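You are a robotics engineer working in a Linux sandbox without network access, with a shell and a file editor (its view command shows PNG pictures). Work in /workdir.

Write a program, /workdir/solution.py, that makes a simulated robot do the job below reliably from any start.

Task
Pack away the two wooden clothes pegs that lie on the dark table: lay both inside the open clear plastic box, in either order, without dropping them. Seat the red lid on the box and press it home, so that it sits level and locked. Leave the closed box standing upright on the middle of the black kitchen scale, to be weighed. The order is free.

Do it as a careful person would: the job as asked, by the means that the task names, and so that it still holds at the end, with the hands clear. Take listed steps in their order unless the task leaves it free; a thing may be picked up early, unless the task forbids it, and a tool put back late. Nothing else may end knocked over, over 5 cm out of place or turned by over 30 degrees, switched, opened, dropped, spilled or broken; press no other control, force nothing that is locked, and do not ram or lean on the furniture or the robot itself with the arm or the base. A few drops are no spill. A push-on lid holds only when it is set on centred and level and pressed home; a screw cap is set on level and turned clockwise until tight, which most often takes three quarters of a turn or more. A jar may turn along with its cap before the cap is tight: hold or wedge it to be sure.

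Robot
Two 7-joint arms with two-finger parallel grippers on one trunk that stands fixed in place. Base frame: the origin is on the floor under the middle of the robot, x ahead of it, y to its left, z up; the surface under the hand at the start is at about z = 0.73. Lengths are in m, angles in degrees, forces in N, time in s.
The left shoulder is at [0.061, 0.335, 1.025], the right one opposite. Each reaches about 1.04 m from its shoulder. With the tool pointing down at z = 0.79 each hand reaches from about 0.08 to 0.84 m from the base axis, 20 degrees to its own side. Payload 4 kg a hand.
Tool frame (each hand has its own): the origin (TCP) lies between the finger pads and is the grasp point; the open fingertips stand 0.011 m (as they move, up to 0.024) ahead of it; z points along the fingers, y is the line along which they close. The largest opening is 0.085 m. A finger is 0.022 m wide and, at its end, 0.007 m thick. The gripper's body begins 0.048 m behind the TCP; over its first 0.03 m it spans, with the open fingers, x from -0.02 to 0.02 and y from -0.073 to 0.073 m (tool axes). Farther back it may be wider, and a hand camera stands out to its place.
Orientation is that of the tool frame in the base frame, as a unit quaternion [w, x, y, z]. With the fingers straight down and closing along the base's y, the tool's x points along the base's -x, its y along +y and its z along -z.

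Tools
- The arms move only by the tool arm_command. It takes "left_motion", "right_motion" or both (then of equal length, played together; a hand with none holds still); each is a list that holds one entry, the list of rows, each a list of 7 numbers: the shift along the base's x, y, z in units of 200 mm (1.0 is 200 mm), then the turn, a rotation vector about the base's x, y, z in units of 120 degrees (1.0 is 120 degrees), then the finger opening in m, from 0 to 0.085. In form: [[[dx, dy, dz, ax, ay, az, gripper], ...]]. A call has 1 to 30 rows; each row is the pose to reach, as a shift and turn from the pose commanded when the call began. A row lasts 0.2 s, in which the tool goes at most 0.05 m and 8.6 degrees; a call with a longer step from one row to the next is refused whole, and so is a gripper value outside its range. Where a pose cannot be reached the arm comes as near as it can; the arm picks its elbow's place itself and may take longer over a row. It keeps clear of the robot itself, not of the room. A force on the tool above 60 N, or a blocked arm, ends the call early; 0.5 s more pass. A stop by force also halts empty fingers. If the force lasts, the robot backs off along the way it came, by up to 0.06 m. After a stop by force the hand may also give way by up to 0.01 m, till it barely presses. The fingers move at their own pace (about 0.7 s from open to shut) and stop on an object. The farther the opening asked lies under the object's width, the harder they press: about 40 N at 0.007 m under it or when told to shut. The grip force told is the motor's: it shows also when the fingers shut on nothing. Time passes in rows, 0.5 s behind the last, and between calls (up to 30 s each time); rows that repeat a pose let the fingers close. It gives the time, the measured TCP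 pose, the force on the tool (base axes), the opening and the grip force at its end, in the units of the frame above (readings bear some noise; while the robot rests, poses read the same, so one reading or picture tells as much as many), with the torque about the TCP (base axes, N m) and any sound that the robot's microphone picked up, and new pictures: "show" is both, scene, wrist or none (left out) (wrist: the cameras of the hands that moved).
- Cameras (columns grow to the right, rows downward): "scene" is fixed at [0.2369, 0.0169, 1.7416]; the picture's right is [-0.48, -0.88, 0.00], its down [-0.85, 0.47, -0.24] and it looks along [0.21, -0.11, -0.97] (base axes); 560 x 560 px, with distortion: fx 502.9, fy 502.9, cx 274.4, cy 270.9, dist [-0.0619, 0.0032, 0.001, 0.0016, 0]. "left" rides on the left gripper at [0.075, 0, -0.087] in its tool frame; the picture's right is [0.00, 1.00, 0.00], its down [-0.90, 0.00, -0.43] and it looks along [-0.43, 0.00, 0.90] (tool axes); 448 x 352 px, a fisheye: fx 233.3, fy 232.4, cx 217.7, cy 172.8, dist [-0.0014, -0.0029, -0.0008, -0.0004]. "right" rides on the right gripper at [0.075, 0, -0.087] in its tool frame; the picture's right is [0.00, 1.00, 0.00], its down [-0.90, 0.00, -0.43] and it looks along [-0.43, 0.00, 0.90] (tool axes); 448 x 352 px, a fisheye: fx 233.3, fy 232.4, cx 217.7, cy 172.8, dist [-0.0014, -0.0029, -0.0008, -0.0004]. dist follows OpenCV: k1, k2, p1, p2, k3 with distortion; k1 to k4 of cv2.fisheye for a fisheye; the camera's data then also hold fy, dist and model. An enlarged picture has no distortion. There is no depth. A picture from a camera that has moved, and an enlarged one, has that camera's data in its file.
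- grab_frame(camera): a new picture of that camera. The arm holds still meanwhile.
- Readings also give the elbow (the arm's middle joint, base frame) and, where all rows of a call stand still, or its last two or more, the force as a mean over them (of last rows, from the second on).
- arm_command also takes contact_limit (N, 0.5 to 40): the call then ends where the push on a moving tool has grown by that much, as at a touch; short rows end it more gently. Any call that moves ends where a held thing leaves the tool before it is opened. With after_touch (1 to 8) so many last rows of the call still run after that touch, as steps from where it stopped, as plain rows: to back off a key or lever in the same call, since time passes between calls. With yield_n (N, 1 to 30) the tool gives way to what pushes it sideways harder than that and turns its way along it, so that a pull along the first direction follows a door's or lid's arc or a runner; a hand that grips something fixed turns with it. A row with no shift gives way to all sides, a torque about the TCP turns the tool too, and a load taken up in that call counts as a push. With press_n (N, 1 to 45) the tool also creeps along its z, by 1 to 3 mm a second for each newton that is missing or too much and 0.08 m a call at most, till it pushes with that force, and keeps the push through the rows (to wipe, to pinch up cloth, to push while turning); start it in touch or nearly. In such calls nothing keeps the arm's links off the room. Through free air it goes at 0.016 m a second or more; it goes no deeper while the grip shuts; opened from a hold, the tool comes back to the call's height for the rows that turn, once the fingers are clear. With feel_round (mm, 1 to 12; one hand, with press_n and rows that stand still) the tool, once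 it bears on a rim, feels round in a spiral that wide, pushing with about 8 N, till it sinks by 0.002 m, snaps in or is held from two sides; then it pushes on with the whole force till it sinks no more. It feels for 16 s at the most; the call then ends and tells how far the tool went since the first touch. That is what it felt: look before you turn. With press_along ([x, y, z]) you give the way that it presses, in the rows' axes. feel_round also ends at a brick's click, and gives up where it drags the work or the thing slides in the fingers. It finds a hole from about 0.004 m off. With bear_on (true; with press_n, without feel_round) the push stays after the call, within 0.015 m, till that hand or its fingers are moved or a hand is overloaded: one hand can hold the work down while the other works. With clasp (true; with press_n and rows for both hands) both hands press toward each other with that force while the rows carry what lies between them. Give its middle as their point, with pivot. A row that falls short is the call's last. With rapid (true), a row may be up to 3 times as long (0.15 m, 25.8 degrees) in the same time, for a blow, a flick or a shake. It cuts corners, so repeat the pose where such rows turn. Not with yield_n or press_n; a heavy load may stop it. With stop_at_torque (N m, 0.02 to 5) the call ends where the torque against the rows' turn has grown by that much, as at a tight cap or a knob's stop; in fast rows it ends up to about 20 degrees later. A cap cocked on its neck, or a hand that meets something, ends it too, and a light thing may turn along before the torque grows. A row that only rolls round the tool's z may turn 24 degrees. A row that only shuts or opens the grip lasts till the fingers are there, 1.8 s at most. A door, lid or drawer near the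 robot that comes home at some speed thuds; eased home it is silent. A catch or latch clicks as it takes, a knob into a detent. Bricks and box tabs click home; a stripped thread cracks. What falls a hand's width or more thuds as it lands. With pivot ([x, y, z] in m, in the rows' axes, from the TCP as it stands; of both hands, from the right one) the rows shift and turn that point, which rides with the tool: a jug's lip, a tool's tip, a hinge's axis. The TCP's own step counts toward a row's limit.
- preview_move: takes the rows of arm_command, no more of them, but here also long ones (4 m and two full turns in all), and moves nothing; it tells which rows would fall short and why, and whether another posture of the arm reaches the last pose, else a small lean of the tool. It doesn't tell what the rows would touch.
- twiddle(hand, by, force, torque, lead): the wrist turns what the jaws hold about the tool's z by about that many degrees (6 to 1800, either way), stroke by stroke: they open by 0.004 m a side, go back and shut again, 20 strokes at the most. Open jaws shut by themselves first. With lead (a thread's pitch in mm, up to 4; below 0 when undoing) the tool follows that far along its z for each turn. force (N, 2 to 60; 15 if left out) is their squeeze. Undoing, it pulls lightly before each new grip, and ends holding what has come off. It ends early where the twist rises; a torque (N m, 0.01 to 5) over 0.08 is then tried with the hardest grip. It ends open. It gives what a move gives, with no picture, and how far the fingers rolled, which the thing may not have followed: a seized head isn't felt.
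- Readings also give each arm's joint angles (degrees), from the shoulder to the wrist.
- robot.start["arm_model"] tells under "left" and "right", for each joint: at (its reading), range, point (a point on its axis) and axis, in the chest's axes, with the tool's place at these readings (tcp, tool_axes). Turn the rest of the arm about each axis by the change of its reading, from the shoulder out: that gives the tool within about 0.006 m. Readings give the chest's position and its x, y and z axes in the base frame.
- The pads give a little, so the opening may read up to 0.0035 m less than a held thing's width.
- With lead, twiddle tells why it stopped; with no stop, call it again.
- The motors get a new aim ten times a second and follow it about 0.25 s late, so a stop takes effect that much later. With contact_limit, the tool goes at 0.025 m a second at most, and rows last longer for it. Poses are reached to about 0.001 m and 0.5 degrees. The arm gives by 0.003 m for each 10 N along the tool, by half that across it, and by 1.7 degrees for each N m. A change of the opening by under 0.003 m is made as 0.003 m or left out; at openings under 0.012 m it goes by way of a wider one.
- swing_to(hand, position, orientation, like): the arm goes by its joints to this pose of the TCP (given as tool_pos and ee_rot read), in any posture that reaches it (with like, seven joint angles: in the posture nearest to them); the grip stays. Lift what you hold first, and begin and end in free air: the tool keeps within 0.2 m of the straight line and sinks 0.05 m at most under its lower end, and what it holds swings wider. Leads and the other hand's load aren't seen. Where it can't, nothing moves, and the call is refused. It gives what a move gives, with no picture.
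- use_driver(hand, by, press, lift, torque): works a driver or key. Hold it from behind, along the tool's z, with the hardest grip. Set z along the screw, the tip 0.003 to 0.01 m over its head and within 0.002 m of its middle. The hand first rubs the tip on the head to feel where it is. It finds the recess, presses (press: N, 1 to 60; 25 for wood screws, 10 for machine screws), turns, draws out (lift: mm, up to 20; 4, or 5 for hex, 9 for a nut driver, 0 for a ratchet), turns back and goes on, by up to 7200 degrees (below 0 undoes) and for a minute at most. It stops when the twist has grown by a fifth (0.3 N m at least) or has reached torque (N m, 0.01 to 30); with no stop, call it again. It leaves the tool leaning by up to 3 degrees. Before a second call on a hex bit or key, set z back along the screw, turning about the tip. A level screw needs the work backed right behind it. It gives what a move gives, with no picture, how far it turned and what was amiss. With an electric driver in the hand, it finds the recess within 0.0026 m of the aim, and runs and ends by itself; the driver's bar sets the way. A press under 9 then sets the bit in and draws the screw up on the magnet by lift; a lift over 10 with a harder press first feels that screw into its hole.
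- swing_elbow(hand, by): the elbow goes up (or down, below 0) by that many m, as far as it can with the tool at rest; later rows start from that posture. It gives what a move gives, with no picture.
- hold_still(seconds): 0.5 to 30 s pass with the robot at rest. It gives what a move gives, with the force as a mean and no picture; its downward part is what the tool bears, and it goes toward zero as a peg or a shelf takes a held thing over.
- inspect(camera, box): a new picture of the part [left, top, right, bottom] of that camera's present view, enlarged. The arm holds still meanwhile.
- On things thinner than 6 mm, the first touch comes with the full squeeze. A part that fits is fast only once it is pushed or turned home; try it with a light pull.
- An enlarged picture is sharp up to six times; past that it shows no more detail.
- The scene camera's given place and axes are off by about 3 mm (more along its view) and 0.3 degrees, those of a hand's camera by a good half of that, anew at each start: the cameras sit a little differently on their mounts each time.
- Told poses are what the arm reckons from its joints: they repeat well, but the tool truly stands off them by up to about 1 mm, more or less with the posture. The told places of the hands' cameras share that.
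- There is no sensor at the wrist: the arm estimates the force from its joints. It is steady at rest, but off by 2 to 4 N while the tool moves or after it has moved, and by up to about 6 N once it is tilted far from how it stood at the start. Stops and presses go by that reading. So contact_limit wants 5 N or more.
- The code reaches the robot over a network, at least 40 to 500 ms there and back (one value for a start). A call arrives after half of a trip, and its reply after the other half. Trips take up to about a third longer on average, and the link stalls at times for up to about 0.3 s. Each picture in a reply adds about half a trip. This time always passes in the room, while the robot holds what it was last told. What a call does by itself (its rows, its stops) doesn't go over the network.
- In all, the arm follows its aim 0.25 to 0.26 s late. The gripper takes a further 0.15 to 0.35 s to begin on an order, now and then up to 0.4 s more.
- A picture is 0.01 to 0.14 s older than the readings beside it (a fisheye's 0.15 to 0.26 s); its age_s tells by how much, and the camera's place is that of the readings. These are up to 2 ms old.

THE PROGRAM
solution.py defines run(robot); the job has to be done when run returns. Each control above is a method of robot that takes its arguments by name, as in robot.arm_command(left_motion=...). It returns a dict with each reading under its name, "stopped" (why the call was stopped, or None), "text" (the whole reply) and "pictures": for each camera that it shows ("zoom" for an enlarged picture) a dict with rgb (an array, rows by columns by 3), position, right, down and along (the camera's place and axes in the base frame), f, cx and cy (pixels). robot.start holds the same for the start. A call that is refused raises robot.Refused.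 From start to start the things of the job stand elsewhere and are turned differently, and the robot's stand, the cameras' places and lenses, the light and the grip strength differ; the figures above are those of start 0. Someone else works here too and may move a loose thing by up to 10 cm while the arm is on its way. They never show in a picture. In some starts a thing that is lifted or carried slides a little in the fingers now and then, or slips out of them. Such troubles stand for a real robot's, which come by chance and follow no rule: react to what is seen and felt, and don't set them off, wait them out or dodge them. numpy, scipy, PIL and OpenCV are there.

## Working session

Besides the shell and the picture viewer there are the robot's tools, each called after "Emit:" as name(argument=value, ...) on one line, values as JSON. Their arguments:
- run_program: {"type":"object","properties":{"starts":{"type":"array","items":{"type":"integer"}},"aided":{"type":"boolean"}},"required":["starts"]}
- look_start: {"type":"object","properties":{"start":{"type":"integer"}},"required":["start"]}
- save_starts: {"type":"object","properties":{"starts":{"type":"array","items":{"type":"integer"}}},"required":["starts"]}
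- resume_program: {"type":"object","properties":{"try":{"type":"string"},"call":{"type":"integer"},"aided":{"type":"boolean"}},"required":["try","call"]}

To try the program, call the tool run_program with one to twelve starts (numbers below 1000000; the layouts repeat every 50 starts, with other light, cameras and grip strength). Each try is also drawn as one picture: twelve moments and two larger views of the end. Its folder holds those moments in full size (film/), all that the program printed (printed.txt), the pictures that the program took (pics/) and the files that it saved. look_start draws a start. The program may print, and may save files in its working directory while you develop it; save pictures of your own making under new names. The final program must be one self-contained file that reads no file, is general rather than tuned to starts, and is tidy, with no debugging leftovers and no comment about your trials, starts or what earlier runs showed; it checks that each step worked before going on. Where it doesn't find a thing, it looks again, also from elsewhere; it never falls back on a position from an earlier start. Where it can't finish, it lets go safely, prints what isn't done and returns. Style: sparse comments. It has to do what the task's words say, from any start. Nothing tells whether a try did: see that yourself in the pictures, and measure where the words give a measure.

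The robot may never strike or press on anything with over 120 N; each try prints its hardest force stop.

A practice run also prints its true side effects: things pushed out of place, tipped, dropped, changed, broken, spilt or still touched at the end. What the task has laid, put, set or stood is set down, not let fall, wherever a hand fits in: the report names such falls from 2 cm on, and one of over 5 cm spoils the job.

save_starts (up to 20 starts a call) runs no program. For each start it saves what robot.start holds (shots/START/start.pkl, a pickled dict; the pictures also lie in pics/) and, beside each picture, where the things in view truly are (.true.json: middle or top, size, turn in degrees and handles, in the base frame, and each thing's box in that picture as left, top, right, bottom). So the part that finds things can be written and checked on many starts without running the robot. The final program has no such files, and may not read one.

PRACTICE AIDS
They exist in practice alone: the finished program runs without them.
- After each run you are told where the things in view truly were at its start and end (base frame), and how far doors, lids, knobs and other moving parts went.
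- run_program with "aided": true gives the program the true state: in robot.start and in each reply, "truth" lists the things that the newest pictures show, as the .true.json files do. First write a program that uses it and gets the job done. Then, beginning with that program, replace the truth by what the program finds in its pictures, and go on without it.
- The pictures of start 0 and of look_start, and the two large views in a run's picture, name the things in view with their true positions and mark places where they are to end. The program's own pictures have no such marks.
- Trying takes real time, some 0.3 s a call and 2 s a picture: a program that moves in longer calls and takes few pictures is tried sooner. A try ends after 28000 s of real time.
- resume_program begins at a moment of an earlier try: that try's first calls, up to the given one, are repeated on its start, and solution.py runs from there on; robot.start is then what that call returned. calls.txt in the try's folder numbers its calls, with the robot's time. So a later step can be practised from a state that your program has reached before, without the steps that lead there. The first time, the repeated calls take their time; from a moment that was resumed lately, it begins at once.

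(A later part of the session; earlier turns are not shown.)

```bash
cd /workdir/dev && cat build.sh && sed -n 1,420p core.py
```

```text
#!/bin/bash
cd /workdir/dev && cat vision.py motion.py job.py > core.py && cat core.py "$@" > ../solution.py && python3 -m pyflakes core.py 2>/dev/null; python3 -c "import core"
"""Puts two clothes pegs into the clear box, closes it and leaves it on the scale."""
from collections import namedtuple
from contextlib import suppress
from itertools import product

import cv2
import numpy as np
from scipy.ndimage import distance_transform_edt
from scipy.spatial.transform import Rotation

TABLE = 0.73
UP = np.array([0.0, 0.0, 1.0])
WORK_MIDDLE = np.array([0.66, -0.04, TABLE])
WORK_HALF = (0.5, 0.62)

SCALE_HEIGHT = 0.018
PAN_AHEAD = 0.018
BOX_HEIGHT = 0.061
PEG_LENGTH = 0.072
PEG_AREA = 0.00085

Pose = namedtuple("Pose", "pos rot")
Found = namedtuple("Found", "pos rot quality")
# An edge runs round a rounded rectangle; profile lists its (inset, height) corners,
# and sign is 1 where the channel is higher inside, -1 outside, 0 either way.
Edge = namedtuple("Edge", "half radius profile channel sign ahead count")

BOX = [Edge((0.081, 0.045), 0.026, [(0, 0.059), (0, 0.061)], "light", 1, 0, 120),
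       Edge((0.0759, 0.0398), 0.021, [(0, 0.060)], "light", -1, 0, 90)]
LID = [Edge((0.0843, 0.0487), 0.030, [(0.001, 0), (0, 0.0137), (0.0002, 0.017)], "red", 1, 0, 120)]
PEG = [Edge((0.036, 0.008), 0.001, [(0, 0.010)], "wood", 1, 0, 12)]
SCALE = [Edge((0.110, 0.085), 0.020, [(0, 0.018)], "light", 0, 0, 70),
         Edge((0.110, 0.085), 0.020, [(0, 0.018)], "warm", -1, 0, 50),
         Edge((0.0125, 0.0305), 0.001, [(0, 0.018)], "light", 1, -0.086, 60),
         Edge((0.0035, 0.0205), 0.002, [(0, 0.018)], "light", 1, 0.090, 24)]


def unit(v):
    return v / (np.linalg.norm(v, axis=-1, keepdims=True) + 1e-12)


def turn(degrees, axis="z"):
    return Rotation.from_euler(axis, degrees, degrees=True)


def wrap(degrees, period=360.0):
    return (degrees + period / 2) % period - period / 2


def bearing(v):
    return float(np.degrees(np.arctan2(v[1], v[0])))


def yaw_of(thing):
    return bearing(thing.rot.apply([1, 0, 0]))


def tilt_of(thing):
    return float(np.degrees(np.arccos(np.clip(thing.rot.apply(UP)[2], -1, 1))))


def gap(a, b):
    return float(np.hypot(a[0] - b[0], a[1] - b[1]))


def at_height(pos, z):
    return np.array([pos[0], pos[1], z])


def to_world(pose, local):
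    return pose.pos + pose.rot.apply(local)


def to_local(pose, world):
    return pose.rot.inv().apply(np.asarray(world) - pose.pos)


def compose(outer, inner):
    return Pose(to_world(outer, inner.pos), outer.rot * inner.rot)


def relative(outer, pose):
    return Pose(to_local(outer, pose.pos), outer.rot.inv() * pose.rot)


def raised(pose, by):
    return Pose(pose.pos + by * UP, pose.rot)


class View:
    """A picture with its camera model, and the fingers that stand in it."""

    def __init__(self, picture, tool=None, opening=0.0):
        self.picture = picture
        self.rgb = np.asarray(picture["rgb"], np.float32)
        self.eye = np.array(picture["position"], float)
        self.axes = np.array([picture["right"], picture["down"], picture["along"]], float)
        self.f = picture["f"]
        self.tool, self.opening = tool, opening

    def project(self, points):
        p = self.picture
        x, y, z = np.moveaxis((np.asarray(points) - self.eye) @ self.axes.T, -1, 0)
        k = p.get("dist")
        if p.get("model") == "fisheye":
            r = np.hypot(x, y) + 1e-12
            t = np.arctan2(r, z)
            s = np.minimum(t, 1.3) ** 2
            gain = t * (1 + s * (k[0] + s * (k[1] + s * (k[2] + s * k[3])))) / r
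            a, b = x * gain, y * gain
        else:
            a, b = (np.clip(c / np.maximum(z, 1e-3), -3, 3) for c in (x, y))
            if k is not None and len(k) >= 5:
                s = np.minimum(a * a + b * b, 2.0)
                gain = 1 + s * (k[0] + s * (k[1] + s * k[4]))
                a, b = (a * gain + 2 * k[2] * a * b + k[3] * (s + 2 * a * a),
                        b * gain + k[2] * (s + 2 * b * b) + 2 * k[3] * a * b)
        return np.stack([p["cx"] + self.f * a, p["cy"] + p.get("fy", self.f) * b], -1)

    def sees(self, points):
        points = np.asarray(points, float)
        pixel = self.project(points)
        rows, cols = self.rgb.shape[:2]
        ok = np.all((pixel > 2) & (pixel < [cols - 3, rows - 3]), -1)
        ok &= unit(points - self.eye) @ self.axes[2] > 0.53
        return ok if self.tool is None else ok & ~self.behind_fingers(points)

    def behind_fingers(self, points):
        eye = to_local(self.tool, self.eye)
        ray = (points - self.eye) @ self.tool.rot.as_matrix()
        inner, tip = self.opening / 2 - 0.003, finger_reach(self.opening)
        hidden = np.zeros(points.shape[:-1], bool)
        for x in (0.021, 0.0135, 0.006, 0.0, -0.006, -0.012):
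            t = (x - eye[0]) / np.minimum(ray[..., 0], -1e-9)
            y, back = np.abs(eye[1] + t * ray[..., 1]), tip - eye[2] - t * ray[..., 2]
            pad = (x < 0.02) & (back > -0.002) & (y > inner) & (y < inner + 0.014 + 0.35 * back)
            link = (back > 0.035) & (y < 0.08) & ((y > inner) | (back > tip + 0.058))
            hidden |= (t < 1) & (pad | link)
        return hidden

    def sample(self, image, pixels):
        pixels = pixels.astype(np.float32)
        return cv2.remap(image, pixels[..., 0], pixels[..., 1], cv2.INTER_LINEAR,
                         borderMode=cv2.BORDER_REPLICATE)

    def plan(self, middle, half, z, cell):
        """The picture laid on a level plane: rows run along x, columns along y."""
        xs, ys = (middle[i] + np.arange(-half[i], half[i], cell) for i in (0, 1))
        grid = np.stack(np.broadcast_arrays(xs[:, None], ys[None], z), -1)
        blur = 0.4 * cell * self.f / np.linalg.norm(at_height(middle, z) - self.eye)
        image = cv2.GaussianBlur(self.rgb, (0, 0), max(blur, 0.3))
        return grid, self.sample(image, self.project(grid)), self.sees(grid)


def finger_reach(opening):
    return float(np.interp(opening, [0, 0.02, 0.04, 0.06, 0.085], [0.0238, 0.0237, 0.022, 0.0185, 0.011]))


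def disc(size):
    return cv2.getStructuringElement(cv2.MORPH_ELLIPSE, (int(size) | 1,) * 2)


def channel(rgb, name):
    r, g, b = np.moveaxis(rgb, -1, 0)
    if name == "red":
        return np.maximum(r - 1.35 * g, 0)
    if name == "wood":
        return np.maximum(np.minimum(r - 1.2 * b, 2.5 * (g - 1.05 * b)), 0)
    if name == "warm":
        return 150 * (r - b) / (r + b + 20)
    return (g + b) / 2


def outline(edge):
    """Evenly spread points and outward normals of an edge, in its thing's frame."""
    angles = np.radians([q * 90 + a for q in range(4) for a in np.linspace(0, 90, 10)] + [360])
    corners = np.array([s for s in ((1, 1), (-1, 1), (-1, -1), (1, -1)) for _ in range(10)] + [(1, 1)])
    points = corners * (np.array(edge.half) - edge.radius) + edge.radius * np.c_[np.cos(angles), np.sin(angles)]
    way = np.r_[0, np.cumsum(np.linalg.norm(np.diff(points, axis=0), axis=1))]
    stops = (np.arange(edge.count) + 0.5) / edge.count * way[-1]
    x, y, a = (np.interp(stops, way, v) for v in (points[:, 0], points[:, 1], angles))
    return np.c_[x + edge.ahead, y, 0 * x], np.c_[np.cos(a), np.sin(a), 0 * a]


def edge_offsets(view, edge, pose, span):
    """For each visible point of an edge: where it is, its sideways direction, how far off it is seen."""
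    base, normal = outline(edge)
    options = np.array([base - inset * normal + z * UP for inset, z in edge.profile])
    ray = options - to_local(pose, view.eye)
    outermost = np.argmax(np.arctan2((ray * normal).sum(-1), np.abs(ray[..., 2])), 0)
    points = to_world(pose, options[outermost, np.arange(len(base))])
    along = pose.rot.apply(np.cross(UP, normal)) * np.sign(-ray[0, 0, 2])
    across = unit(np.cross(points - view.eye, along))
    seen = view.sees(points + 0.002 * across) & view.sees(points - 0.002 * across)
    points, across, along = points[seen], across[seen], along[seen]
    if not len(points):
        return points, across, np.zeros(0), np.zeros(0, bool)
    pixel = np.linalg.norm(points - view.eye, axis=1).mean() / view.f
    steps = np.linspace(-1, 1, 41) * max(span, 3 * pixel)
    step = steps[1] - steps[0]
    lines = points[:, None] + steps[:, None] * across[:, None]
    width = max(0.8 * pixel, step, 0.0004)
    image = channel(cv2.GaussianBlur(view.rgb, (0, 0), width / pixel), edge.channel)
    strips = [view.sample(image, view.project(lines + s * 1.5 * width * along[:, None])) for s in (-1, 0, 1)]
    fall = -np.gradient(sum(strips) / 3, axis=1) * 3 * width / step
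    fall = fall * edge.sign if edge.sign else np.abs(fall)
    merit = (fall - np.abs(strips[2] - strips[0])) * np.exp(-(steps / steps[-1]) ** 2)
    peak = (fall[:, 1:-1] >= fall[:, :-2]) & (fall[:, 1:-1] > fall[:, 2:])
    i, j = np.arange(len(points)), 1 + np.argmax(np.where(peak, merit[:, 1:-1], -1e3), 1)
    a, b, c = fall[i, j - 1], fall[i, j], fall[i, j + 1]
    offset = steps[j] + step * np.clip(0.5 * (a - c) / np.minimum(a - 2 * b + c, -1e-6), -1, 1)
    return points, across, offset, peak[i, j - 1] & (merit[i, j] > np.maximum(3.0, 0.4 * b))


def fit(views, shape, pose, spans=(0.010, 0.006, 0.003, 0.003), rise=1e-5, lean=1e-4):
    """Pulls a shape's edges onto the pictures. rise (m) and lean (rad) say how far it may leave its plane."""
    first = pose
    stiff = np.diag(1 / np.array([1, 1, rise, lean, lean, 10.0]) ** 2)
    quality = 0.0
    for span in spans:
        parts = [edge_offsets(view, edge, pose, span) for view in views for edge in shape]
        points, across, offset, strong = (np.concatenate(p) for p in zip(*parts))
        if strong.sum() < 12:
            return Found(pose.pos, pose.rot, 0.0)
        slope = np.c_[across, np.cross(points - pose.pos, across)]
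        gone = np.r_[pose.pos - first.pos, (pose.rot * first.rot.inv()).as_rotvec()]
        change = np.zeros(6)
        for scale in span * np.array([1, 0.5, 0.3, 0.2, 0.15]):
            weight = strong / (1 + ((offset - slope @ change) / scale) ** 2) ** 2 / (0.3 * span) ** 2
            change = np.linalg.solve((slope.T * weight) @ slope + stiff, (slope.T * weight) @ offset - stiff @ gone)
        pose = Pose(pose.pos + change[:3], Rotation.from_rotvec(change[3:]) * pose.rot)
        pixel = min(np.linalg.norm(pose.pos - view.eye) / view.f for view in views)
        hits = strong & (np.abs(offset - slope @ change) < 0.0007 + 0.5 * pixel)
        quality = hits.sum() / max(len(points), 0.6 * sum(edge.count for edge in shape))
    return Found(pose.pos, pose.rot, float(quality))


def candidates(views, shape, middle, half, floor, count=4, cell=0.0025):
    """Level poses at which the pictures' gradients run like the shape's edges."""
    reach = int(np.hypot(*shape[0].half) / cell) + 2
    half = np.array(half) + reach * cell
    z = floor + np.mean([height for _, height in shape[0].profile])
    fields, cover = [0] * len(shape), 0
    for view in views:
        grid, rgb, seen = view.plan(middle, half, z, cell)
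        seen = cv2.erode(seen.astype(np.uint8), np.ones((3, 3)))
        cover = cover + seen
        for n, edge in enumerate(shape):
            fine, broad = (cv2.GaussianBlur(channel(rgb, edge.channel), (0, 0), blur) for blur in (1.0, 5.0))
            dx, dy = np.gradient(fine - broad)
            fall = -(dx + 1j * dy)
            way = fall / (np.abs(fall) + 1e-6)
            fields[n] = fields[n] + np.array([way, way * way]) * seen * np.abs(fall) / (np.abs(fall) + 1.5)
    fields = [f / np.sqrt(np.maximum(cover, 1)) for f in fields]
    fields = [np.array([f[0].real, f[0].imag, f[1].real, f[1].imag], np.float32) for f in fields]
    rows, cols = grid.shape[0] - 2 * reach, grid.shape[1] - 2 * reach
    symmetric = not any(edge.ahead for edge in shape)
    best, best_yaw = -1e9, 0
    for yaw in range(0, 180 if symmetric else 360, 4):
        score = 0
        for edge, field in zip(shape, fields):
            points, normals = (turn(yaw).apply(v[::3]) for v in outline(edge))
            for (i, j), (c, s, _) in zip(np.rint(points[:, :2] / cell).astype(int) + reach, normals):
                mix = np.float32([edge.sign * c, edge.sign * s, c * c - s * s, 2 * c * s])
                patch = field[:, i:i + rows:2, j:j + cols:2]
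                score = score + np.einsum("k,kij->ij", mix * (0.5 if edge.sign else 1), patch)
        best_yaw, best = np.where(score > best, yaw, best_yaw), np.maximum(score, best)
    poses = []
    for _ in range(count):
        i, j = np.unravel_index(np.argmax(best), best.shape)
        poses.append(Pose(at_height(grid[2 * i + reach, 2 * j + reach], floor), turn(best_yaw[i, j])))
        best[max(i - 4, 0):i + 5, max(j - 4, 0):j + 5] = -1e9
    return poses


def colour_fits(views, shape, pose):
    """Tells the lid from the box, whose outline is nearly the same."""
    top = shape[0].profile[-1][1]
    spots = to_world(pose, list(product(np.linspace(-0.065, 0.065, 9), np.linspace(-0.04, 0.04, 7), [top])))
    r, g, b = np.concatenate([v.sample(v.rgb, v.project(spots[None]))[0][v.sees(spots)] for v in views]).T
    red = (r > 1.5 * g + 15) & (r - g > 2.2 * (g - b))
    return shape is SCALE or (red.sum() > 0.4 * len(red)) == (shape is LID)


def search(views, shape, floor=TABLE, near=None, radius=0.13):
    """The best level fit of a shape, near a pose or anywhere on the table."""
    if near is None:
        poses = candidates(views, shape, WORK_MIDDLE, WORK_HALF, floor)
    else:
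        poses = [Pose(at_height(near.pos, floor), turn(yaw_of(near)))]
        poses += candidates(views, shape, near.pos, (radius, radius), floor)
    fits = [fit([view], shape, pose) for pose in poses if colour_fits(views, shape, pose) for view in views]
    return max(fits, key=lambda found: found.quality, default=Found(*poses[0], 0.0))


def find_pegs(view, middle=WORK_MIDDLE, half=WORK_HALF, floor=TABLE, cell=0.0015):
    """Wood-coloured bars of a peg's size, the likeliest first."""
    grid, rgb, seen = view.plan(middle, half, floor + 0.006, cell)
    r, g, b = np.moveaxis(rgb, -1, 0)
    wood = channel(rgb, "wood")
    wood = cv2.morphologyEx(cv2.GaussianBlur(wood, (0, 0), 0.0007 / cell), cv2.MORPH_CLOSE, disc(0.008 / cell))
    wood = cv2.morphologyEx(wood, cv2.MORPH_TOPHAT, disc(0.03 / cell)) * seen
    pegs = []
    for level in (14, 20, 28, 40, 55):
        count, labels, stats, _ = cv2.connectedComponentsWithStats((wood > level).astype(np.uint8))
        for n in np.flatnonzero(np.abs(stats[:, 4] * cell ** 2 - 0.0011) < 0.0008):
            blob = labels == n
            points = grid[blob]
            axis = np.linalg.svd(points - points.mean(0), full_matrices=False)[2][0]
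            frame = Pose(points.mean(0), turn(bearing(axis)))
            low, high = np.percentile(to_local(frame, points), [0.2, 99.8], axis=0)
            length, width = (high - low)[:2] + cell
            peak = np.percentile(wood[blob], 85)
            red, green, blue = rgb[blob & (r - b >= np.median((r - b)[blob]))].mean(0)
            hue = (green - blue) / max(red - blue, 1)
            misfit = [(length - PEG_LENGTH) / 0.014, (width - 0.015) / 0.009, (hue - 0.55) / 0.22,
                      (level / peak - 0.4) / 0.4, max(0, 45 - peak) / 25]
            pegs.append(Found(at_height(to_world(frame, (low + high) / 2), floor), frame.rot,
                              float(np.exp(-np.sum(np.square(misfit))))))
    return distinct(pegs)


def distinct(things, apart=0.02):
    kept = []
    for thing in sorted(things, key=lambda t: -t.quality):
        if thing.quality > 0.05 and all(gap(thing.pos, other.pos) > apart for other in kept):
            kept.append(thing)
    return kept


def box_load(view, box, cell=0.001):
    """How many pegs' worth of wood shows on the box's floor, and toward which side it lies."""
    grid, rgb, seen = view.plan(box.pos, (0.08, 0.08), box.pos[2] + 0.012, cell)
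    points, wood = grid[seen], channel(rgb, "wood")[seen]
    inside = np.all(np.abs(to_local(box, points)[:, :2]) < (0.07, 0.036), 1)
    points = points[inside & (wood > max(18, 0.4 * np.percentile(wood[inside], 98)))]
    return len(points) * cell ** 2 / PEG_AREA, unit((points - box.pos).sum(0))


def covers(thing, shape, pos, margin=0.0):
    local = (pos - thing.pos) @ thing.rot.as_matrix()
    return np.all(np.abs(local[..., :2]) < np.array(shape[0].half) + margin, -1)


class Clutter:
    """Where other things stand on the table: the places that look light from every side, unlike glare."""
    CELL = 0.003

    def __init__(self, views, known):
        contrast = np.inf
        for view in views:
            self.grid, rgb, seen = view.plan(WORK_MIDDLE, WORK_HALF, TABLE + 0.01, self.CELL)
            light = rgb[..., 1:].max(-1)
            usual = np.percentile(light[seen], 35)
            table = cv2.medianBlur(np.where(seen, light, usual).astype(np.uint8), int(0.2 / self.CELL) | 1)
            light = cv2.morphologyEx(light, cv2.MORPH_CLOSE, disc(0.03 / self.CELL)) / np.clip(table, 1, 1.4 * usual)
            for (thing, shape), share in product(known, (0, 1)):
                drop = thing.pos[2] + share * shape[0].profile[-1][1] - view.eye[2]
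                ray = self.grid - view.eye
                seen &= ~covers(thing, shape, view.eye + ray * drop / ray[..., 2:], 0.01)
            contrast = np.minimum(contrast, np.where(seen, light, np.inf))
        contrast = np.nan_to_num(contrast, posinf=0)
        blobs = cv2.morphologyEx((contrast > 1.35).astype(np.uint8), cv2.MORPH_OPEN, disc(0.012 / self.CELL))
        labels = cv2.connectedComponents(blobs)[1]
        taken = blobs * np.isin(labels, labels[contrast > 1.8])
        flat = cv2.morphologyEx(taken, cv2.MORPH_OPEN, disc(0.11 / self.CELL))
        tall = taken > cv2.dilate(flat, disc(0.06 / self.CELL))
        self.rooms = [distance_transform_edt(~area, self.CELL) - distance_transform_edt(area, self.CELL)
                      for area in (taken > 0, tall)]

    def room(self, points):
        """How far points keep off the things; broad ones are taken to be flat, the others to be tall."""
        cells = np.rint((points - self.grid[0, 0])[..., :2] / self.CELL).astype(int)
        i, j = np.moveaxis(np.clip(cells, 0, np.array(self.grid.shape[:2]) - 1), -1, 0)
        height = points[..., 2] - TABLE
        return np.minimum(*(np.maximum(room[i, j], height - top) for room, top in zip(self.rooms, (0.02, 0.17))))


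OPEN = 0.085
HAND_LENGTH = 0.31
ARM_SPAN = (0.27, 0.726)
TRAVEL = TABLE + 0.2
EASY_POSTURE = [0, 10, 0, 105, 0, 70, 0]


class Setback(Exception):
    """A step did not work out."""


def hand_turn(yaw, pitch=0.0, roll=0.0):
    """Fingers down and camera toward yaw; pitch leans the fingers toward the camera's side."""
    return Rotation.from_euler("ZYX", [yaw, -pitch, 180 + roll], degrees=True)


class Arm:
    def __init__(self, robot, name, side):
        self.robot, self.name, self.side = robot, name, side
        self.shoulder = np.array([0.061, 0.335 * side, 1.025])
        self.rest = Pose(np.array([0.35, 0.04 + 0.47 * side, 1.05]), hand_turn(0))
        self.reply = robot.start
        self.grip = min(self.width, OPEN)
        self.camera_shift = np.zeros(3)
        self.taken_at = None
        self.heard_snap = False

    def read(self, what):
        return np.array(self.reply[f"{self.name}_{what}"], float)

    @property
    def pose(self):
        return Pose(self.read("tool_pos"), Rotation.from_quat(np.roll(self.read("ee_rot"), -1)))

    @property
    def width(self):
        return float(self.read("width"))

    def view(self):
        self.reply = self.robot.hold_still(seconds=0.5)
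        view = View(self.robot.grab_frame(camera=self.name)["pictures"][self.name], self.pose, self.width)
        view.eye += self.pose.rot.apply(self.camera_shift)
```

```bash
cd /workdir/dev && sed -n 420,760p core.py
```

```text
        view.eye += self.pose.rot.apply(self.camera_shift)
        return view

    def wrist(self, pose):
        return to_world(pose, [0, 0, -HAND_LENGTH]) - self.shoulder

    def strain(self, pose):
        """How awkward a pose is for this arm; infinite where it is out of reach."""
        wrist = self.wrist(pose)
        span, twist = np.linalg.norm(wrist), abs(wrap(yaw_of(pose) - bearing(wrist)))
        if not ARM_SPAN[0] < span < ARM_SPAN[1] or twist > 135 or wrist[0] < 0.15:
            return np.inf
        across = max(0, -self.side * pose.pos[1] - 0.05)
        stretch = np.interp(span, [ARM_SPAN[0], 0.35, 0.68, 0.708, ARM_SPAN[1]], [0.8, 0, 0, 0.7, 6])
        return (twist / 135) ** 2 + stretch + across / 0.08

    def within_reach(self, pose):
        wrist = self.wrist(pose)
        excess = np.hypot(*wrist[:2]) - np.sqrt((ARM_SPAN[1] + 0.002) ** 2 - wrist[2] ** 2)
        return Pose(pose.pos - max(excess, 0) * unit(at_height(wrist, 0)), pose.rot)

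    def path(self, poses, step):
        """Closely spaced poses, turning the way that keeps the last joint within its range."""
        def numbers(pose, wound=0.0):
            yaw, pitch, roll = pose.rot.as_euler("ZYX", degrees=True)
            middle = bearing(self.wrist(pose)) + wound
            return np.r_[pose.pos, middle + wrap(yaw - middle), -pitch, wrap(roll - 180)]

        stops = [numbers(self.pose, -0.4 * self.side * self.read("joint angles")[6])] + [numbers(p) for p in poses]
        path = []
        for a, b in zip(stops, stops[1:]):
            count = max(np.linalg.norm((b - a)[:3]) / step, np.abs(b - a)[3:].sum() / min(7.5, 1000 * step))
            path += [Pose(v[:3], hand_turn(*v[3:])) for v in np.linspace(a, b, int(count) + 2)[1:]]
        return path

    def command(self, poses, **options):
        start = self.pose
        rows = [np.r_[(pose.pos - start.pos) / 0.2, (pose.rot * start.rot.inv()).as_rotvec(degrees=True) / 120,
                      self.grip].tolist() for pose in poses]
        self.reply = self.robot.arm_command(**{f"{self.name}_motion": [rows]}, **options)
        self.heard_snap |= any(line.startswith("heard") and ("snap" in line or "click" in line)
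                               for line in self.reply["text"].splitlines())
        if self.taken_at and self.width < 0.003:
            self.taken_at = None
            raise Setback(f"the {self.name} hand is empty")
        return self.reply["stopped"]

    def move(self, *poses, step=0.04, **options):
        """Goes through the poses. With a contact limit it tells whether a touch ended the move."""
        path = self.path(poses, step)
        while path:
            part, path = path[:22], path[22:]
            stopped = self.command(part, **options)
            if stopped and "contact_limit" in options:
                return True
            if stopped or np.linalg.norm(self.pose.pos - part[-1].pos) > 0.008:
                raise Setback(stopped or f"the {self.name} hand fell short of its aim")
        return False

    def feel(self, pose, step, limit):
        """Goes slowly toward a pose and tells whether something is in the way; a touch counts once it repeats."""
        for _ in range(6):
            before = self.pose.pos
            if not self.move(pose, step=step, contact_limit=limit):
                return False
            if (self.pose.pos - before) @ unit(pose.pos - before) < 0.0007:
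                break
            step = min(step, 0.0015)
        return True

    def creep(self, pose, step=0.005):
        if self.feel(pose, step, 8) and np.linalg.norm(self.pose.pos - pose.pos) > 0.002:
            raise Setback(f"the {self.name} hand met something")

    def touch_down(self, pose):
        """Lowers the hand until it bears on something; tells how far above the pose that was."""
        touched = self.pose.pos[2] > pose.pos[2] + 0.014 and self.feel(raised(pose, 0.008), 0.003, 6)
        touched = touched or self.feel(raised(pose, -0.01), 0.0012, 5)
        # The force reading is rough, so an early touch has to stand up to a firmer push.
        if self.pose.pos[2] > pose.pos[2] + 0.002:
            touched = self.feel(raised(pose, -0.01), 0.0012, 7.5)
        if not touched:
            raise Setback(f"the {self.name} hand found nothing to bear on")
        return self.pose.pos[2] - pose.pos[2]

    def grab(self):
        self.grip, self.taken_at = 0.0, self.pose
        self.command([self.pose] * 3)

    def let_go(self, clearance=0.02):
        self.grip, self.taken_at = float(np.clip(self.width + clearance, 0.016, OPEN)), None
        self.command([raised(self.pose, 0.0015)] * 3)
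        self.rise(0.07)

    def rise(self, by):
        self.command(self.path([self.within_reach(raised(self.pose, by))], 0.02))

    def carry(self, pose):
        lift = max(pose.pos[2] - self.pose.pos[2], 0.03)
        self.move(raised(self.pose, lift), pose, step=0.02)

    def travel(self, pose, height=TRAVEL):
        """Up, across and down."""
        ends = [raised(end, max(0, height - end.pos[2])) for end in (self.pose, pose)]
        self.move(*map(self.within_reach, ends + [pose]))

    def park(self):
        if np.linalg.norm(self.pose.pos - self.rest.pos) > 0.02:
            self.travel(self.rest)
        if np.abs(self.read("joint angles") - EASY_POSTURE).max() > 55:
            with suppress(self.robot.Refused):
                self.reply = self.robot.swing_to(hand=self.name, position=self.rest.pos.tolist(), like=EASY_POSTURE,
                                                 orientation=np.roll(self.rest.rot.as_quat(), 1).tolist())


PEG_COUNT = 2
PEG_SLANT = 48
PEG_SPOTS = (-0.018, 0.018)
LID_SEAT = 0.052
LID_AJAR = 0.0045
HOVER = 0.11
SURE = 0.6
CENTRED = 0.015
MAX_STEPS = 40
MAX_SETBACKS = 12

# hold is the hand's pose in the thing's frame, goal is where the thing is to go.
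Plan = namedtuple("Plan", "cost arm hold opening goal direct", defaults=(None, False))


def facing(thing, former):
    """Of a symmetric thing's two poses, the one nearer to its former pose."""
    flipped = abs(wrap(yaw_of(thing) - yaw_of(former))) > 90
    return thing._replace(rot=thing.rot * turn(180 * flipped))


def best(things):
    return max(things, key=lambda thing: thing.quality)


def hand_points(opening):
    """Points on the fingers, their links, the camera and the wrist, in the tool frame."""
    half, tip = opening / 2, finger_reach(opening)
    slices = [(tip - 0.004, 0.011, half + 0.007), (0, 0.011, half + 0.013), (-0.02, 0.015, half + 0.027),
              (-0.04, 0.02, 0.05 + 0.55 * half), (-0.06, 0.02, 0.06 + 0.3 * half), (-0.08, 0.02, 0.065)]
    points = [(a * x, b * y, z) for z, x, y in slices for a in (-1, 1) for b in (-1, -0.75, 0.75, 1)]
    points += [(x, y, z) for x in (0.035, 0.055, 0.075, 0.095) for y in (-0.017, 0.017) for z in (-0.075, -0.1)]
    points += [turn(a).apply([0.045, 0, -z]) for a in range(0, 360, 45) for z in (0.11, 0.15, 0.2, 0.25)]
    return np.array(points)


def sweep(shape, thing, plan):
    """Points of the hand and of its load, at the grasp and at stages of the way to the goal."""
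    points = to_world(plan.hold, hand_points(plan.opening))
    if plan.goal is None:
        return to_world(thing, points)[None]
    points = np.vstack([points, outline(shape[0])[0]])
    spin = (plan.goal.rot * thing.rot.inv()).as_rotvec()
    return np.array([to_world(Pose(thing.pos + share * (plan.goal.pos - thing.pos) + 0.04 * (0 < share < 1) * UP,
                                   Rotation.from_rotvec(share * spin) * thing.rot), points)
                     for share in (0, 0.1, 0.2, 0.35, 0.5, 0.65, 0.8, 1)])


def rim_hold(shape, outward, flip, pitch):
    """The hand astride the rim of the box or the lid, leaning with the box's tapered wall."""
    inset, height, lean = (0.0025, BOX_HEIGHT, 6.5) if shape is BOX else (0.0057, 0.0375, 0)
    half, side = shape[0].half[outward % 180 // 90], turn(outward)
    return Pose(side.apply([half - inset, 0, height]), side * turn(lean, "y") * hand_turn(flip, pitch))


def peg_hold(flip=0, skew=0, pitch=0, shift=0.0):
    """The hand on a peg, with the lowest corner of the pads just off the table; a skew of 90 takes it by its ends."""
    sin, cos = np.sin(np.radians(pitch)), np.cos(np.radians(pitch))
    reach = finger_reach(PEG_LENGTH if skew == 90 else 0.012)
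    back, height = (reach - 0.011) * sin, 0.002 + reach * cos + 0.011 * sin + 0.004 * sin ** 8
    return Pose([shift, 0, 0] + turn(flip + skew).apply([-back, 0, height]), hand_turn(flip + skew, pitch))


def packing_pose(arm, box, spot):
    """The hand that lays a peg slantwise on the box's floor, the one way its links fit within the rim."""
    return min((compose(compose(box, Pose([spot, 0, 0.005], turn(PEG_SLANT + flip))), peg_hold()) for flip in (0, 180)),
               key=arm.strain)


def beside(seat, hold):
    """Where the lid waits, so that the hand's camera has both it and the box in view."""
    return compose(seat, Pose([0, -0.108 * np.sign(hold.pos[1]), 0.022], turn(0)))


def hooking(seat, hold):
    """Hand poses that dip one long side of the lid behind the rim and nudge the box into line as it hinges down."""
    side = np.sign(hold.pos[1])
    hinge, way = np.array([0, 0.046 * side, 0]), []
    for out, height, tilt in ((0.005, 0.014, 22), (0.005, LID_AJAR, 22), (-0.002, LID_AJAR, 22),
                              (-0.008, LID_AJAR, 6), (-0.012, LID_AJAR, 0)):
        rot = turn(-tilt * side, "x")
        way.append(compose(compose(seat, Pose(hinge + [0, out * side, height] - rot.apply(hinge), rot)), hold))
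    return way


def close_up(shape):
    """The edges that stay crisp from nearby."""
    return BOX[:1] if shape is BOX else shape


def sight(view, shape, thing):
    """The pose of a thing that should be about where it was."""
    if shape is PEG:
        pegs = [peg for peg in find_pegs(view, thing.pos, (0.08, 0.08), thing.pos[2], 0.0008) if peg.quality > 0.2]
        found = min(pegs, key=lambda peg: gap(peg.pos, thing.pos), default=None)
    else:
        found = search([view], shape, thing.pos[2], thing, 0.025)
        found = best(fit([view], close_up(shape), guess, rise=0.01, lean=0.1) for guess in (thing, found))
        found = found if found.quality > 0.55 else None
    if found is None or gap(found.pos, thing.pos) > 0.03:
        raise Setback("a thing is not where it was")
    return facing(found, thing)


def sight_level(view, shape, thing):
    """As sight, but as level as it was unless the picture clearly says otherwise."""
    found = sight(view, shape, thing)
    if shape is PEG:
        return found
    level = Pose(found.pos, turn(yaw_of(found) - yaw_of(thing)) * thing.rot)
    level = fit([view], close_up(shape), level, (0.005, 0.003, 0.003), rise=0.01)
    return found if tilt_of(relative(level, found)) > 3 and found.quality > level.quality + 0.1 else level


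def sight_resting(view, shape, thing):
    """As sight_level, but at its known height unless the picture clearly says otherwise."""
    found = sight_level(view, shape, thing)
    resting = tilt_of(relative(thing, found)) < 1 and abs(found.pos[2] - thing.pos[2]) < 0.007
    return found._replace(pos=at_height(found.pos, thing.pos[2])) if resting else found


class Job:
    def __init__(self, robot):
        self.robot = robot
        self.arms = [Arm(robot, "left", 1), Arm(robot, "right", -1)]
        self.scene_shift = np.zeros(3)
        self.scene = self.clutter = self.scale = self.box = self.lid = self.lid_home = None
        self.pegs, self.tried = [], []
        self.brought = self.packed = 0
        self.load_side, self.counted = np.zeros(3), True
        self.calibrated = self.covered = self.askew = self.locked = False

    # Seeing

    def outlooks(self):
        """Views of the table: first with the hands parked, then from above its parts."""
        for arm in self.arms:
            arm.park()
        self.scene = View(self.robot.grab_frame(camera="scene")["pictures"]["scene"])
        self.scene.eye += self.scene_shift
        yield self.scene
        for arm, (x, pitch) in product(self.arms, ((0.35, 0), (0.52, 15), (0.72, 30))):
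            arm.grip = OPEN
            self.call(arm, Pose(np.array([x, 0.17 * arm.side - 0.04, TABLE + 0.27]), hand_turn(0, pitch)))
            yield arm.view()

    def survey(self):
        """Finds the things anew, looking from further places as long as one is missing."""
        views = []
        for view in self.outlooks():
            views.append(view)
            missing = self.take_stock(views)
            if not missing:
                return
        raise Setback(f"{missing} is not in sight")

    def take_stock(self, views):
        """Updates where the things are, and names the first one that is needed and missing."""
        scale = search(views, SCALE, near=self.scale)
        if scale.quality < (0.42 if self.scale else SURE):
            return "the scale"
        self.scale = facing(scale, self.scale or scale)
        box, lid = self.locate(views, BOX, TABLE), self.locate(views, LID, TABLE)
        if self.lid_home:
            seated = self.locate(views, LID, TABLE + LID_SEAT)
            next_to_box = box.quality > SURE and 0.06 < gap(box.pos, seated.pos) < 0.25
            if seated.quality > max(SURE, lid.quality - 0.15) and not next_to_box:
                self.box, self.lid, self.covered = raised(seated, -LID_SEAT), seated, True
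                return None
        if min(box.quality, lid.quality) < SURE:
            return "the lid" if lid.quality < SURE else "the box"
        self.box, self.lid = box, lid
        self.covered = self.locked = self.askew = False
        self.pegs = [peg for peg in distinct([peg for view in views for peg in self.pegs_in(view)], 0.025)
                     if peg.quality > 0.35 and not covers(self.box, BOX, peg.pos, -0.008)
                     and not covers(self.lid, LID, peg.pos, 0.005)]
        return "a peg" if self.counted and self.packed < PEG_COUNT and not self.pegs else None

    def locate(self, views, shape, floor):
        """A shape at a height over the table, or as high over the scale, or else aslant between the two."""
        high = search(views, shape, floor + SCALE_HEIGHT, self.pan())
        if high.quality > SURE and covers(self.scale, SCALE, high.pos):
            return high
        low = search(views, shape, floor)
        level = high if covers(self.scale, SCALE, low.pos) else low
        if level.quality < SURE:
            aslant = fit(views, shape, raised(low, SCALE_HEIGHT), (0.015, 0.01, 0.006, 0.003, 0.003), 0.003, 0.3)
            if aslant.pos[2] > floor - 0.01 and colour_fits(views, shape, aslant):
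                return aslant._replace(quality=aslant.quality - 0.15)
        return level

    def pegs_in(self, view):
        high = find_pegs(view, self.scale.pos, (0.15, 0.15), TABLE + SCALE_HEIGHT)
        return ([peg for peg in find_pegs(view) if not covers(self.scale, SCALE, peg.pos)]
                + [peg for peg in high if covers(self.scale, SCALE, peg.pos)])

    def look_down_on(self, thing, arm, twist=None):
        ahead = bearing(thing.pos - arm.shoulder)
        yaw = ahead + (twist or wrap(yaw_of(thing) + 90 - ahead, 180))
        arm.grip = OPEN
        self.call(arm, Pose(at_height(thing.pos, TRAVEL) - turn(yaw).apply([0.03, 0, 0]), hand_turn(yaw)))
        return arm.view()

    def known(self):
        return [(self.scale, SCALE), (self.box, BOX), (self.lid, LID)] + [(peg, PEG) for peg in self.pegs]

    def look_around(self, thing):
        """From three sides, maps what stands near a thing, and how a lid lies that has left its first place."""
        arm, views = self.nearest_arm(thing), [self.scene]
        ahead, pitch = bearing(thing.pos - arm.shoulder), np.clip(100 * (gap(thing.pos, arm.shoulder) - 0.6), 0, 40)
        arm.grip = OPEN
        for forward, aside, least_pitch in ((-0.03, 0.09, 0), (0.05, -0.02, 20), (-0.03, -0.13, 0)):
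            way = turn(ahead).apply([forward - 0.26 * np.tan(np.radians(pitch)), aside * arm.side, 0.26])
            self.call(arm, Pose(at_height(thing.pos, TABLE) + way, hand_turn(ahead, max(pitch, least_pitch))))
            views.append(arm.view())
        if self.lid_home and thing is self.lid:
            self.lid = best([fit(views[1:], LID, thing, rise=0.05, lean=0.5), thing._replace(quality=SURE)])
        self.clutter = Clutter(views, self.known())

    # Planning

    def pan(self):
        return compose(self.scale, Pose([PAN_AHEAD, 0, SCALE_HEIGHT], turn(0)))

    def centred(self):
        return gap(self.box.pos, self.pan().pos) < CENTRED
```

```bash
cd /workdir/dev && sed -n 760,1060p core.py
```

```text
        return gap(self.box.pos, self.pan().pos) < CENTRED

    def nearest_arm(self, thing):
        return min(self.arms, key=lambda arm: gap(arm.shoulder, thing.pos))

    def packers(self):
        return [arm for arm in self.arms
                if all(np.isfinite(arm.strain(packing_pose(arm, self.box, spot))) for spot in PEG_SPOTS)]

    def clash(self, shape, thing, stages):
        """How badly the points of a sweep reach into the other things."""
        depths = [0.008 - self.clutter.room(stages)]
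        for other, other_shape in self.known() if shape is PEG else []:
            local = (stages - other.pos) @ other.rot.as_matrix()
            sideways = (other_shape[0].half - np.abs(local[..., :2])).min(-1)
            if gap(other.pos, thing.pos) > 0.02 or other_shape is not PEG:
                depths.append(np.minimum(sideways, other_shape[0].profile[-1][1] - local[..., 2]))
        return 4 * np.sum((np.maximum(np.max(depths, -1) + 0.012, 0) / 0.012) ** 2)

    def cheapest(self, plans, shape, thing):
        """The best plan, counting what it runs into and how often that grasp was made at this place."""
        chosen, least = None, np.inf
        for plan in sorted(plans, key=lambda p: p.cost):
            if plan.cost >= least:
                break
            pose = compose(thing, plan.hold)
            repeats = sum(gap(pose.pos, old.pos) < 0.015 and abs(wrap(yaw_of(pose) - yaw_of(old))) < 10
                          for old in self.tried)
            cost = plan.cost + repeats + self.clash(shape, thing, sweep(shape, thing, plan))
            if cost < least:
                chosen, least = plan, cost
        if chosen is None:
            raise Setback("no hand reaches there")
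        self.tried.append(compose(thing, chosen.hold))
        return chosen

    def rim_plans(self, shape, thing, goal, yaws, sides):
        """Ways to carry the box or the lid by its rim to a goal, or to the goal turned by one of the yaws."""
        pitches = (0, 10, 20, 30, 45) if shape is BOX else (0, 10)
        for arm, outward, flip, pitch, yaw in product(self.arms, sides, (-90, 90), pitches, yaws):
            hold = rim_hold(shape, outward, flip, pitch)
            end = Pose(goal.pos, goal.rot * turn(yaw))
            cost = arm.strain(compose(thing, hold)) + arm.strain(compose(end, hold)) + pitch / 10
            cost += (outward % 180 == 0) + (yaw % 180 > 0) + abs(wrap(yaw_of(end) - yaw_of(thing))) / 180
            yield Plan(cost, arm, hold, 0.038, end)

    def seating_plans(self):
        for plan in self.rim_plans(LID, self.lid, raised(self.box, LID_SEAT), (0, 180), (90, 270)):
            waiting = beside(plan.goal, plan.hold)
            strain = plan.arm.strain(compose(waiting, plan.hold)) + plan.arm.strain(hooking(plan.goal, plan.hold)[0])
            cramped = covers(self.box, BOX, to_world(self.lid, plan.hold.pos), 0.065)
            yield plan._replace(cost=plan.cost + strain + 6 * gap(waiting.pos, self.lid.pos) + 20 * cramped)

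    def peg_plans(self, peg):
        """Upright grasps across the peg's middle go straight to the box; the others fetch it nearer first."""
        packers = self.packers()
        grips = list(product((0, -15, 15, -30, 30, -45, 45, -60, 60), (0, -0.02, 0.02))) + [(90, 0)]
        for arm, flip, (skew, shift), pitch in product(self.arms, (0, 180), grips, range(0, 66, 5)):
            hold = peg_hold(flip, skew, pitch, shift)
            direct = pitch <= 10 and abs(skew) < 20 and not shift and arm in packers
            cost = arm.strain(compose(peg, hold)) + pitch / 20 + (pitch / 55) ** 8 + 50 * abs(shift) + 2 * (not direct)
            cost += 2 + pitch / 15 if skew == 90 else abs(skew) / 25 + (skew / 55) ** 8
            for room, care in ((0.04, 0), (0.024, 0.5)):
                yield Plan(cost + care, arm, hold, min(room + abs(skew) * 0.0007, OPEN), direct=direct)

    def relay_plans(self, arm, peg, hold):
        """Free places on the table from which the peg can go into the box with an upright hand."""
        packers = self.packers()
        for x, y in product(np.arange(0.44, 0.78, 0.04), np.arange(-0.32, 0.3, 0.04)):
            spot = np.array([x, y, TABLE])
            goal = Pose(spot, turn(bearing(spot - arm.shoulder) - bearing(peg.pos - arm.shoulder)) * peg.rot)
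            free = not any(covers(thing, shape, spot, 0.07) for thing, shape in self.known())
            if free and any(0.35 < gap(spot, packer.shoulder) < 0.68 for packer in packers):
                cost = 4 * gap(spot, peg.pos) + 40 * max(0, 0.12 - self.clutter.room(spot))
                yield Plan(cost + arm.strain(compose(goal, hold)), arm, hold, arm.width + 0.02, goal)

    # Handling

    def call(self, arm, pose):
        """Brings one hand to a pose, with the other one out of its way."""
        for other in self.arms:
            if other is not arm:
                other.park()
        arm.travel(pose)

    def take(self, plan, shape, thing):
        """Grips a thing, looking at it again at each stage of the way down."""
        arm = plan.arm
        arm.grip = plan.opening
        self.call(arm, raised(compose(thing, plan.hold), HOVER))
        thing = sight_resting(arm.view(), shape, thing)
        arm.creep(raised(compose(thing, plan.hold), 0.035))
        thing = sight_resting(arm.view(), shape, thing)
        pose = compose(thing, plan.hold)
        if gap(pose.pos, arm.pose.pos) > 0.004:
            arm.creep(raised(pose, 0.035))
        if shape is LID:
            if abs(arm.touch_down(raised(pose, -0.002))) > 0.006:
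                raise Setback("the fingers did not come down in the lid's recess")
            arm.rise(0.0015)
        else:
            arm.creep(pose, 0.003)
        if gap(sight_resting(arm.view(), shape, thing).pos, thing.pos) > 0.008:
            raise Setback("a thing has moved from under the hand")
        arm.grab()
        return thing

    def recover(self):
        """Puts back what a hand still holds, and lifts the hands."""
        self.counted = not self.brought
        for arm in self.arms:
            with suppress(Setback, self.robot.Refused):
                if arm.taken_at:
                    arm.rise(0.02)
                    height = TABLE + 0.14 if gap(arm.pose.pos, arm.taken_at.pos) > 0.02 else TABLE
                    arm.travel(raised(arm.taken_at, 0.03), height)
                    arm.touch_down(arm.taken_at)
            with suppress(Setback, self.robot.Refused):
                if arm.taken_at:
                    arm.let_go()
                elif arm.pose.pos[2] < TRAVEL:
                    arm.rise(0.05)

    # The steps

    def calibrate(self):
        """Finds how the cameras truly sit, from looks at the scale with each hand turned both ways."""
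        solutions = []
        for arm in self.arms:
            slopes, errors = [], []
            for twist in (-70, 70):
                seen = sight_level(self.look_down_on(self.scale, arm, twist), SCALE, self.scale)
                slopes.append(np.c_[arm.pose.rot.as_matrix(), -np.eye(3, 2)])
                errors.append(self.scale.pos - seen.pos)
            solutions.append(np.linalg.lstsq(np.vstack(slopes), np.concatenate(errors), rcond=None)[0])
        camera_shifts, scale_shifts = np.hsplit(np.array(solutions), [3])
        if gap(*scale_shifts) > 0.005:
            raise Setback("the hands see the scale in different places")
        for arm, shift in zip(self.arms, camera_shifts):
            arm.camera_shift += np.clip(shift, -0.009, 0.009)
        self.scale = self.scale._replace(pos=self.scale.pos + at_height(scale_shifts.mean(0), 0))
        self.scene_shift += self.scale.pos - search([self.scene], SCALE, near=self.scale, radius=0.02).pos
        self.calibrated = True

    def place_box(self):
        shape, thing = (LID, self.lid) if self.covered else (BOX, self.box)
        goal = raised(self.pan(), LID_SEAT * self.covered)
        self.look_around(thing)
        plan = self.cheapest(self.rim_plans(shape, thing, goal, range(0, 360, 90), range(0, 360, 90)), shape, thing)
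        arm, over = plan.arm, raised(plan.goal, 0.02)
        self.take(plan, shape, thing)
        arm.carry(compose(over, plan.hold))
        pose = compose(plan.goal, relative(sight_resting(arm.view(), shape, over), arm.pose))
        arm.move(raised(pose, 0.012), step=0.01)
        if arm.touch_down(pose) > 0.009:
            raise Setback("the box came down on something")
        arm.let_go()
        self.counted = not self.brought

    def pack_peg(self):
        self.look_around(self.pegs[0])
        plan = self.cheapest(self.peg_plans(self.pegs[0]), PEG, self.pegs[0])
        arm, peg = plan.arm, self.take(plan, PEG, self.pegs[0])
        if not plan.direct:
            return self.relay_peg(self.cheapest(self.relay_plans(arm, peg, plan.hold), PEG, peg))
        self.brought += 1
        spot = min(PEG_SPOTS, key=lambda x: self.box.rot.apply([x, 0, 0]) @ self.load_side)
        arm.travel(raised(packing_pose(arm, self.box, spot), 0.075), TABLE + 0.15)
        self.box = sight_resting(arm.view(), BOX, self.box)
        pose = packing_pose(arm, self.box, spot)
        arm.move(raised(pose, 0.068), step=0.01)
        if arm.touch_down(pose) > 0.014:
            raise Setback("the peg did not reach the box's floor")
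        arm.let_go(0.005)
        self.count_pegs(arm)

    def relay_peg(self, plan):
        arm, pose = plan.arm, compose(plan.goal, plan.hold)
        arm.carry(raised(pose, 0.04))
        if arm.touch_down(pose) > 0.008:
            raise Setback("the peg came down on something")
        arm.let_go()

    def count_pegs(self, arm=None):
        """Looks into the box, from further sides if glare or shadow may hide a peg."""
        expected = min(PEG_COUNT, self.brought)
        for twist in (None, -35, 35):
            view = self.look_down_on(self.box, arm or self.nearest_arm(self.box), twist)
            load, self.load_side = box_load(view, sight_resting(view, BOX, self.box))
            self.packed = max(self.packed if twist else 0, min(expected, int(load + 0.6)))
            if self.packed == expected:
                break
        self.counted = True

    def seat_lid(self):
        self.look_around(self.lid)
        plan = self.cheapest(self.seating_plans(), LID, self.lid)
        arm, lid = plan.arm, self.take(plan, LID, self.lid)
        self.lid_home = self.lid_home or lid
        for hand in self.arms:
            hand.heard_snap = False
        waiting = beside(plan.goal, plan.hold)
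        if covers(self.box, BOX, to_world(lid, outline(LID[0])[0]), 0.008).any():
            arm.move(Pose(arm.pose.pos + 0.02 * unit(at_height(lid.pos - self.box.pos, 0.03)), arm.pose.rot))
        arm.carry(compose(waiting, plan.hold))
        view = arm.view()
        hold = relative(sight(view, LID, waiting), arm.pose)
        seat = facing(raised(sight_level(view, BOX, self.box), LID_SEAT), plan.goal)
        over = raised(seat, 0.022)
        arm.move(compose(over, hold), step=0.02)
        slid = relative(sight(arm.view(), LID, over), arm.pose)
        if np.linalg.norm(slid.pos - hold.pos) > 0.002 or (slid.rot * hold.rot.inv()).magnitude() > 0.03:
            hold = slid
        middle = Pose(at_height(self.pan().pos, seat.pos[2]), seat.rot)
        arm.move(*hooking(seat, hold), raised(compose(middle, hold), LID_AJAR), step=0.002)
        # A lid that has caught on the rim would be levered out of the fingers by lowering it.
        if tilt_of(sight(arm.view(), LID, raised(middle, LID_AJAR))) < 2.5:
            arm.touch_down(compose(middle, hold))
        arm.let_go(0.012)

    def press_lid(self):
        arm = self.nearest_arm(self.lid)
        lid = sight_resting(self.look_down_on(self.lid, arm), LID, self.lid)
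        if tilt_of(lid) < 8:
            pose = Pose(at_height(lid.pos, self.lid.pos[2] + 0.037), arm.pose.rot)
            arm.grip = 0.0
            arm.move(raised(pose, 0.03))
            if gap(sight(arm.view(), LID, lid).pos, lid.pos) > 0.008:
                raise Setback("a thing has moved from under the hand")
            seated = arm.touch_down(pose) < 0.0025
            for force in (20, 35):
                if seated and not self.locked:
                    arm.command([arm.pose] * 12, press_n=force)
                    self.locked = self.snapped()
            arm.rise(0.06)
        self.askew = not self.locked
        if self.askew:
            raise Setback("the lid is not home")

    def snapped(self):
        return any(arm.heard_snap for arm in self.arms)

    def remove_lid(self):
        """Takes off a lid that is not home; if the box comes along, it was locked after all."""
        plan = self.cheapest(self.rim_plans(LID, self.lid, self.lid_home, (0, 180), (90, 270)), LID, self.lid)
        arm, pose = plan.arm, compose(plan.goal, plan.hold)
        self.take(plan, LID, self.lid)
        self.askew = not self.snapped()
        if self.askew:
            arm.travel(raised(pose, 0.07), arm.pose.pos[2] + 0.025)
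            self.locked = arm.touch_down(pose) > 0.04
        arm.let_go()

    def next_step(self):
        if not self.calibrated:
            return self.calibrate
        if self.covered and not self.locked:
            return self.remove_lid if self.askew else self.press_lid
        if not self.centred():
            return self.place_box
        if self.covered:
            return None
        if not self.counted:
            return self.count_pegs
        return self.pack_peg if self.packed < PEG_COUNT else self.seat_lid

    def finish(self):
        setbacks = 0
        for _ in range(MAX_STEPS):
            try:
                self.survey()
                step = self.next_step()
                if step is None:
                    return True
                step()
            except (Setback, self.robot.Refused) as trouble:
                print(f"Setback: {trouble}")
                self.recover()
                setbacks += 1
                if setbacks == MAX_SETBACKS:
                    break
        for arm in self.arms:
            with suppress(Setback, self.robot.Refused):
                arm.park()
        return False

    def left_to_do(self):
        parts = {f"packing {PEG_COUNT - self.packed} of the pegs": self.packed == PEG_COUNT,
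                 "locking the lid": self.locked,
                 "standing the box on the middle of the scale": self.box is not None and self.centred()}
        return ", ".join(part for part, done in parts.items() if not done) or "the final check"


def run(robot):
    job = Job(robot)
    print("Done." if job.finish() else f"Not done: {job.left_to_do()}.")
```

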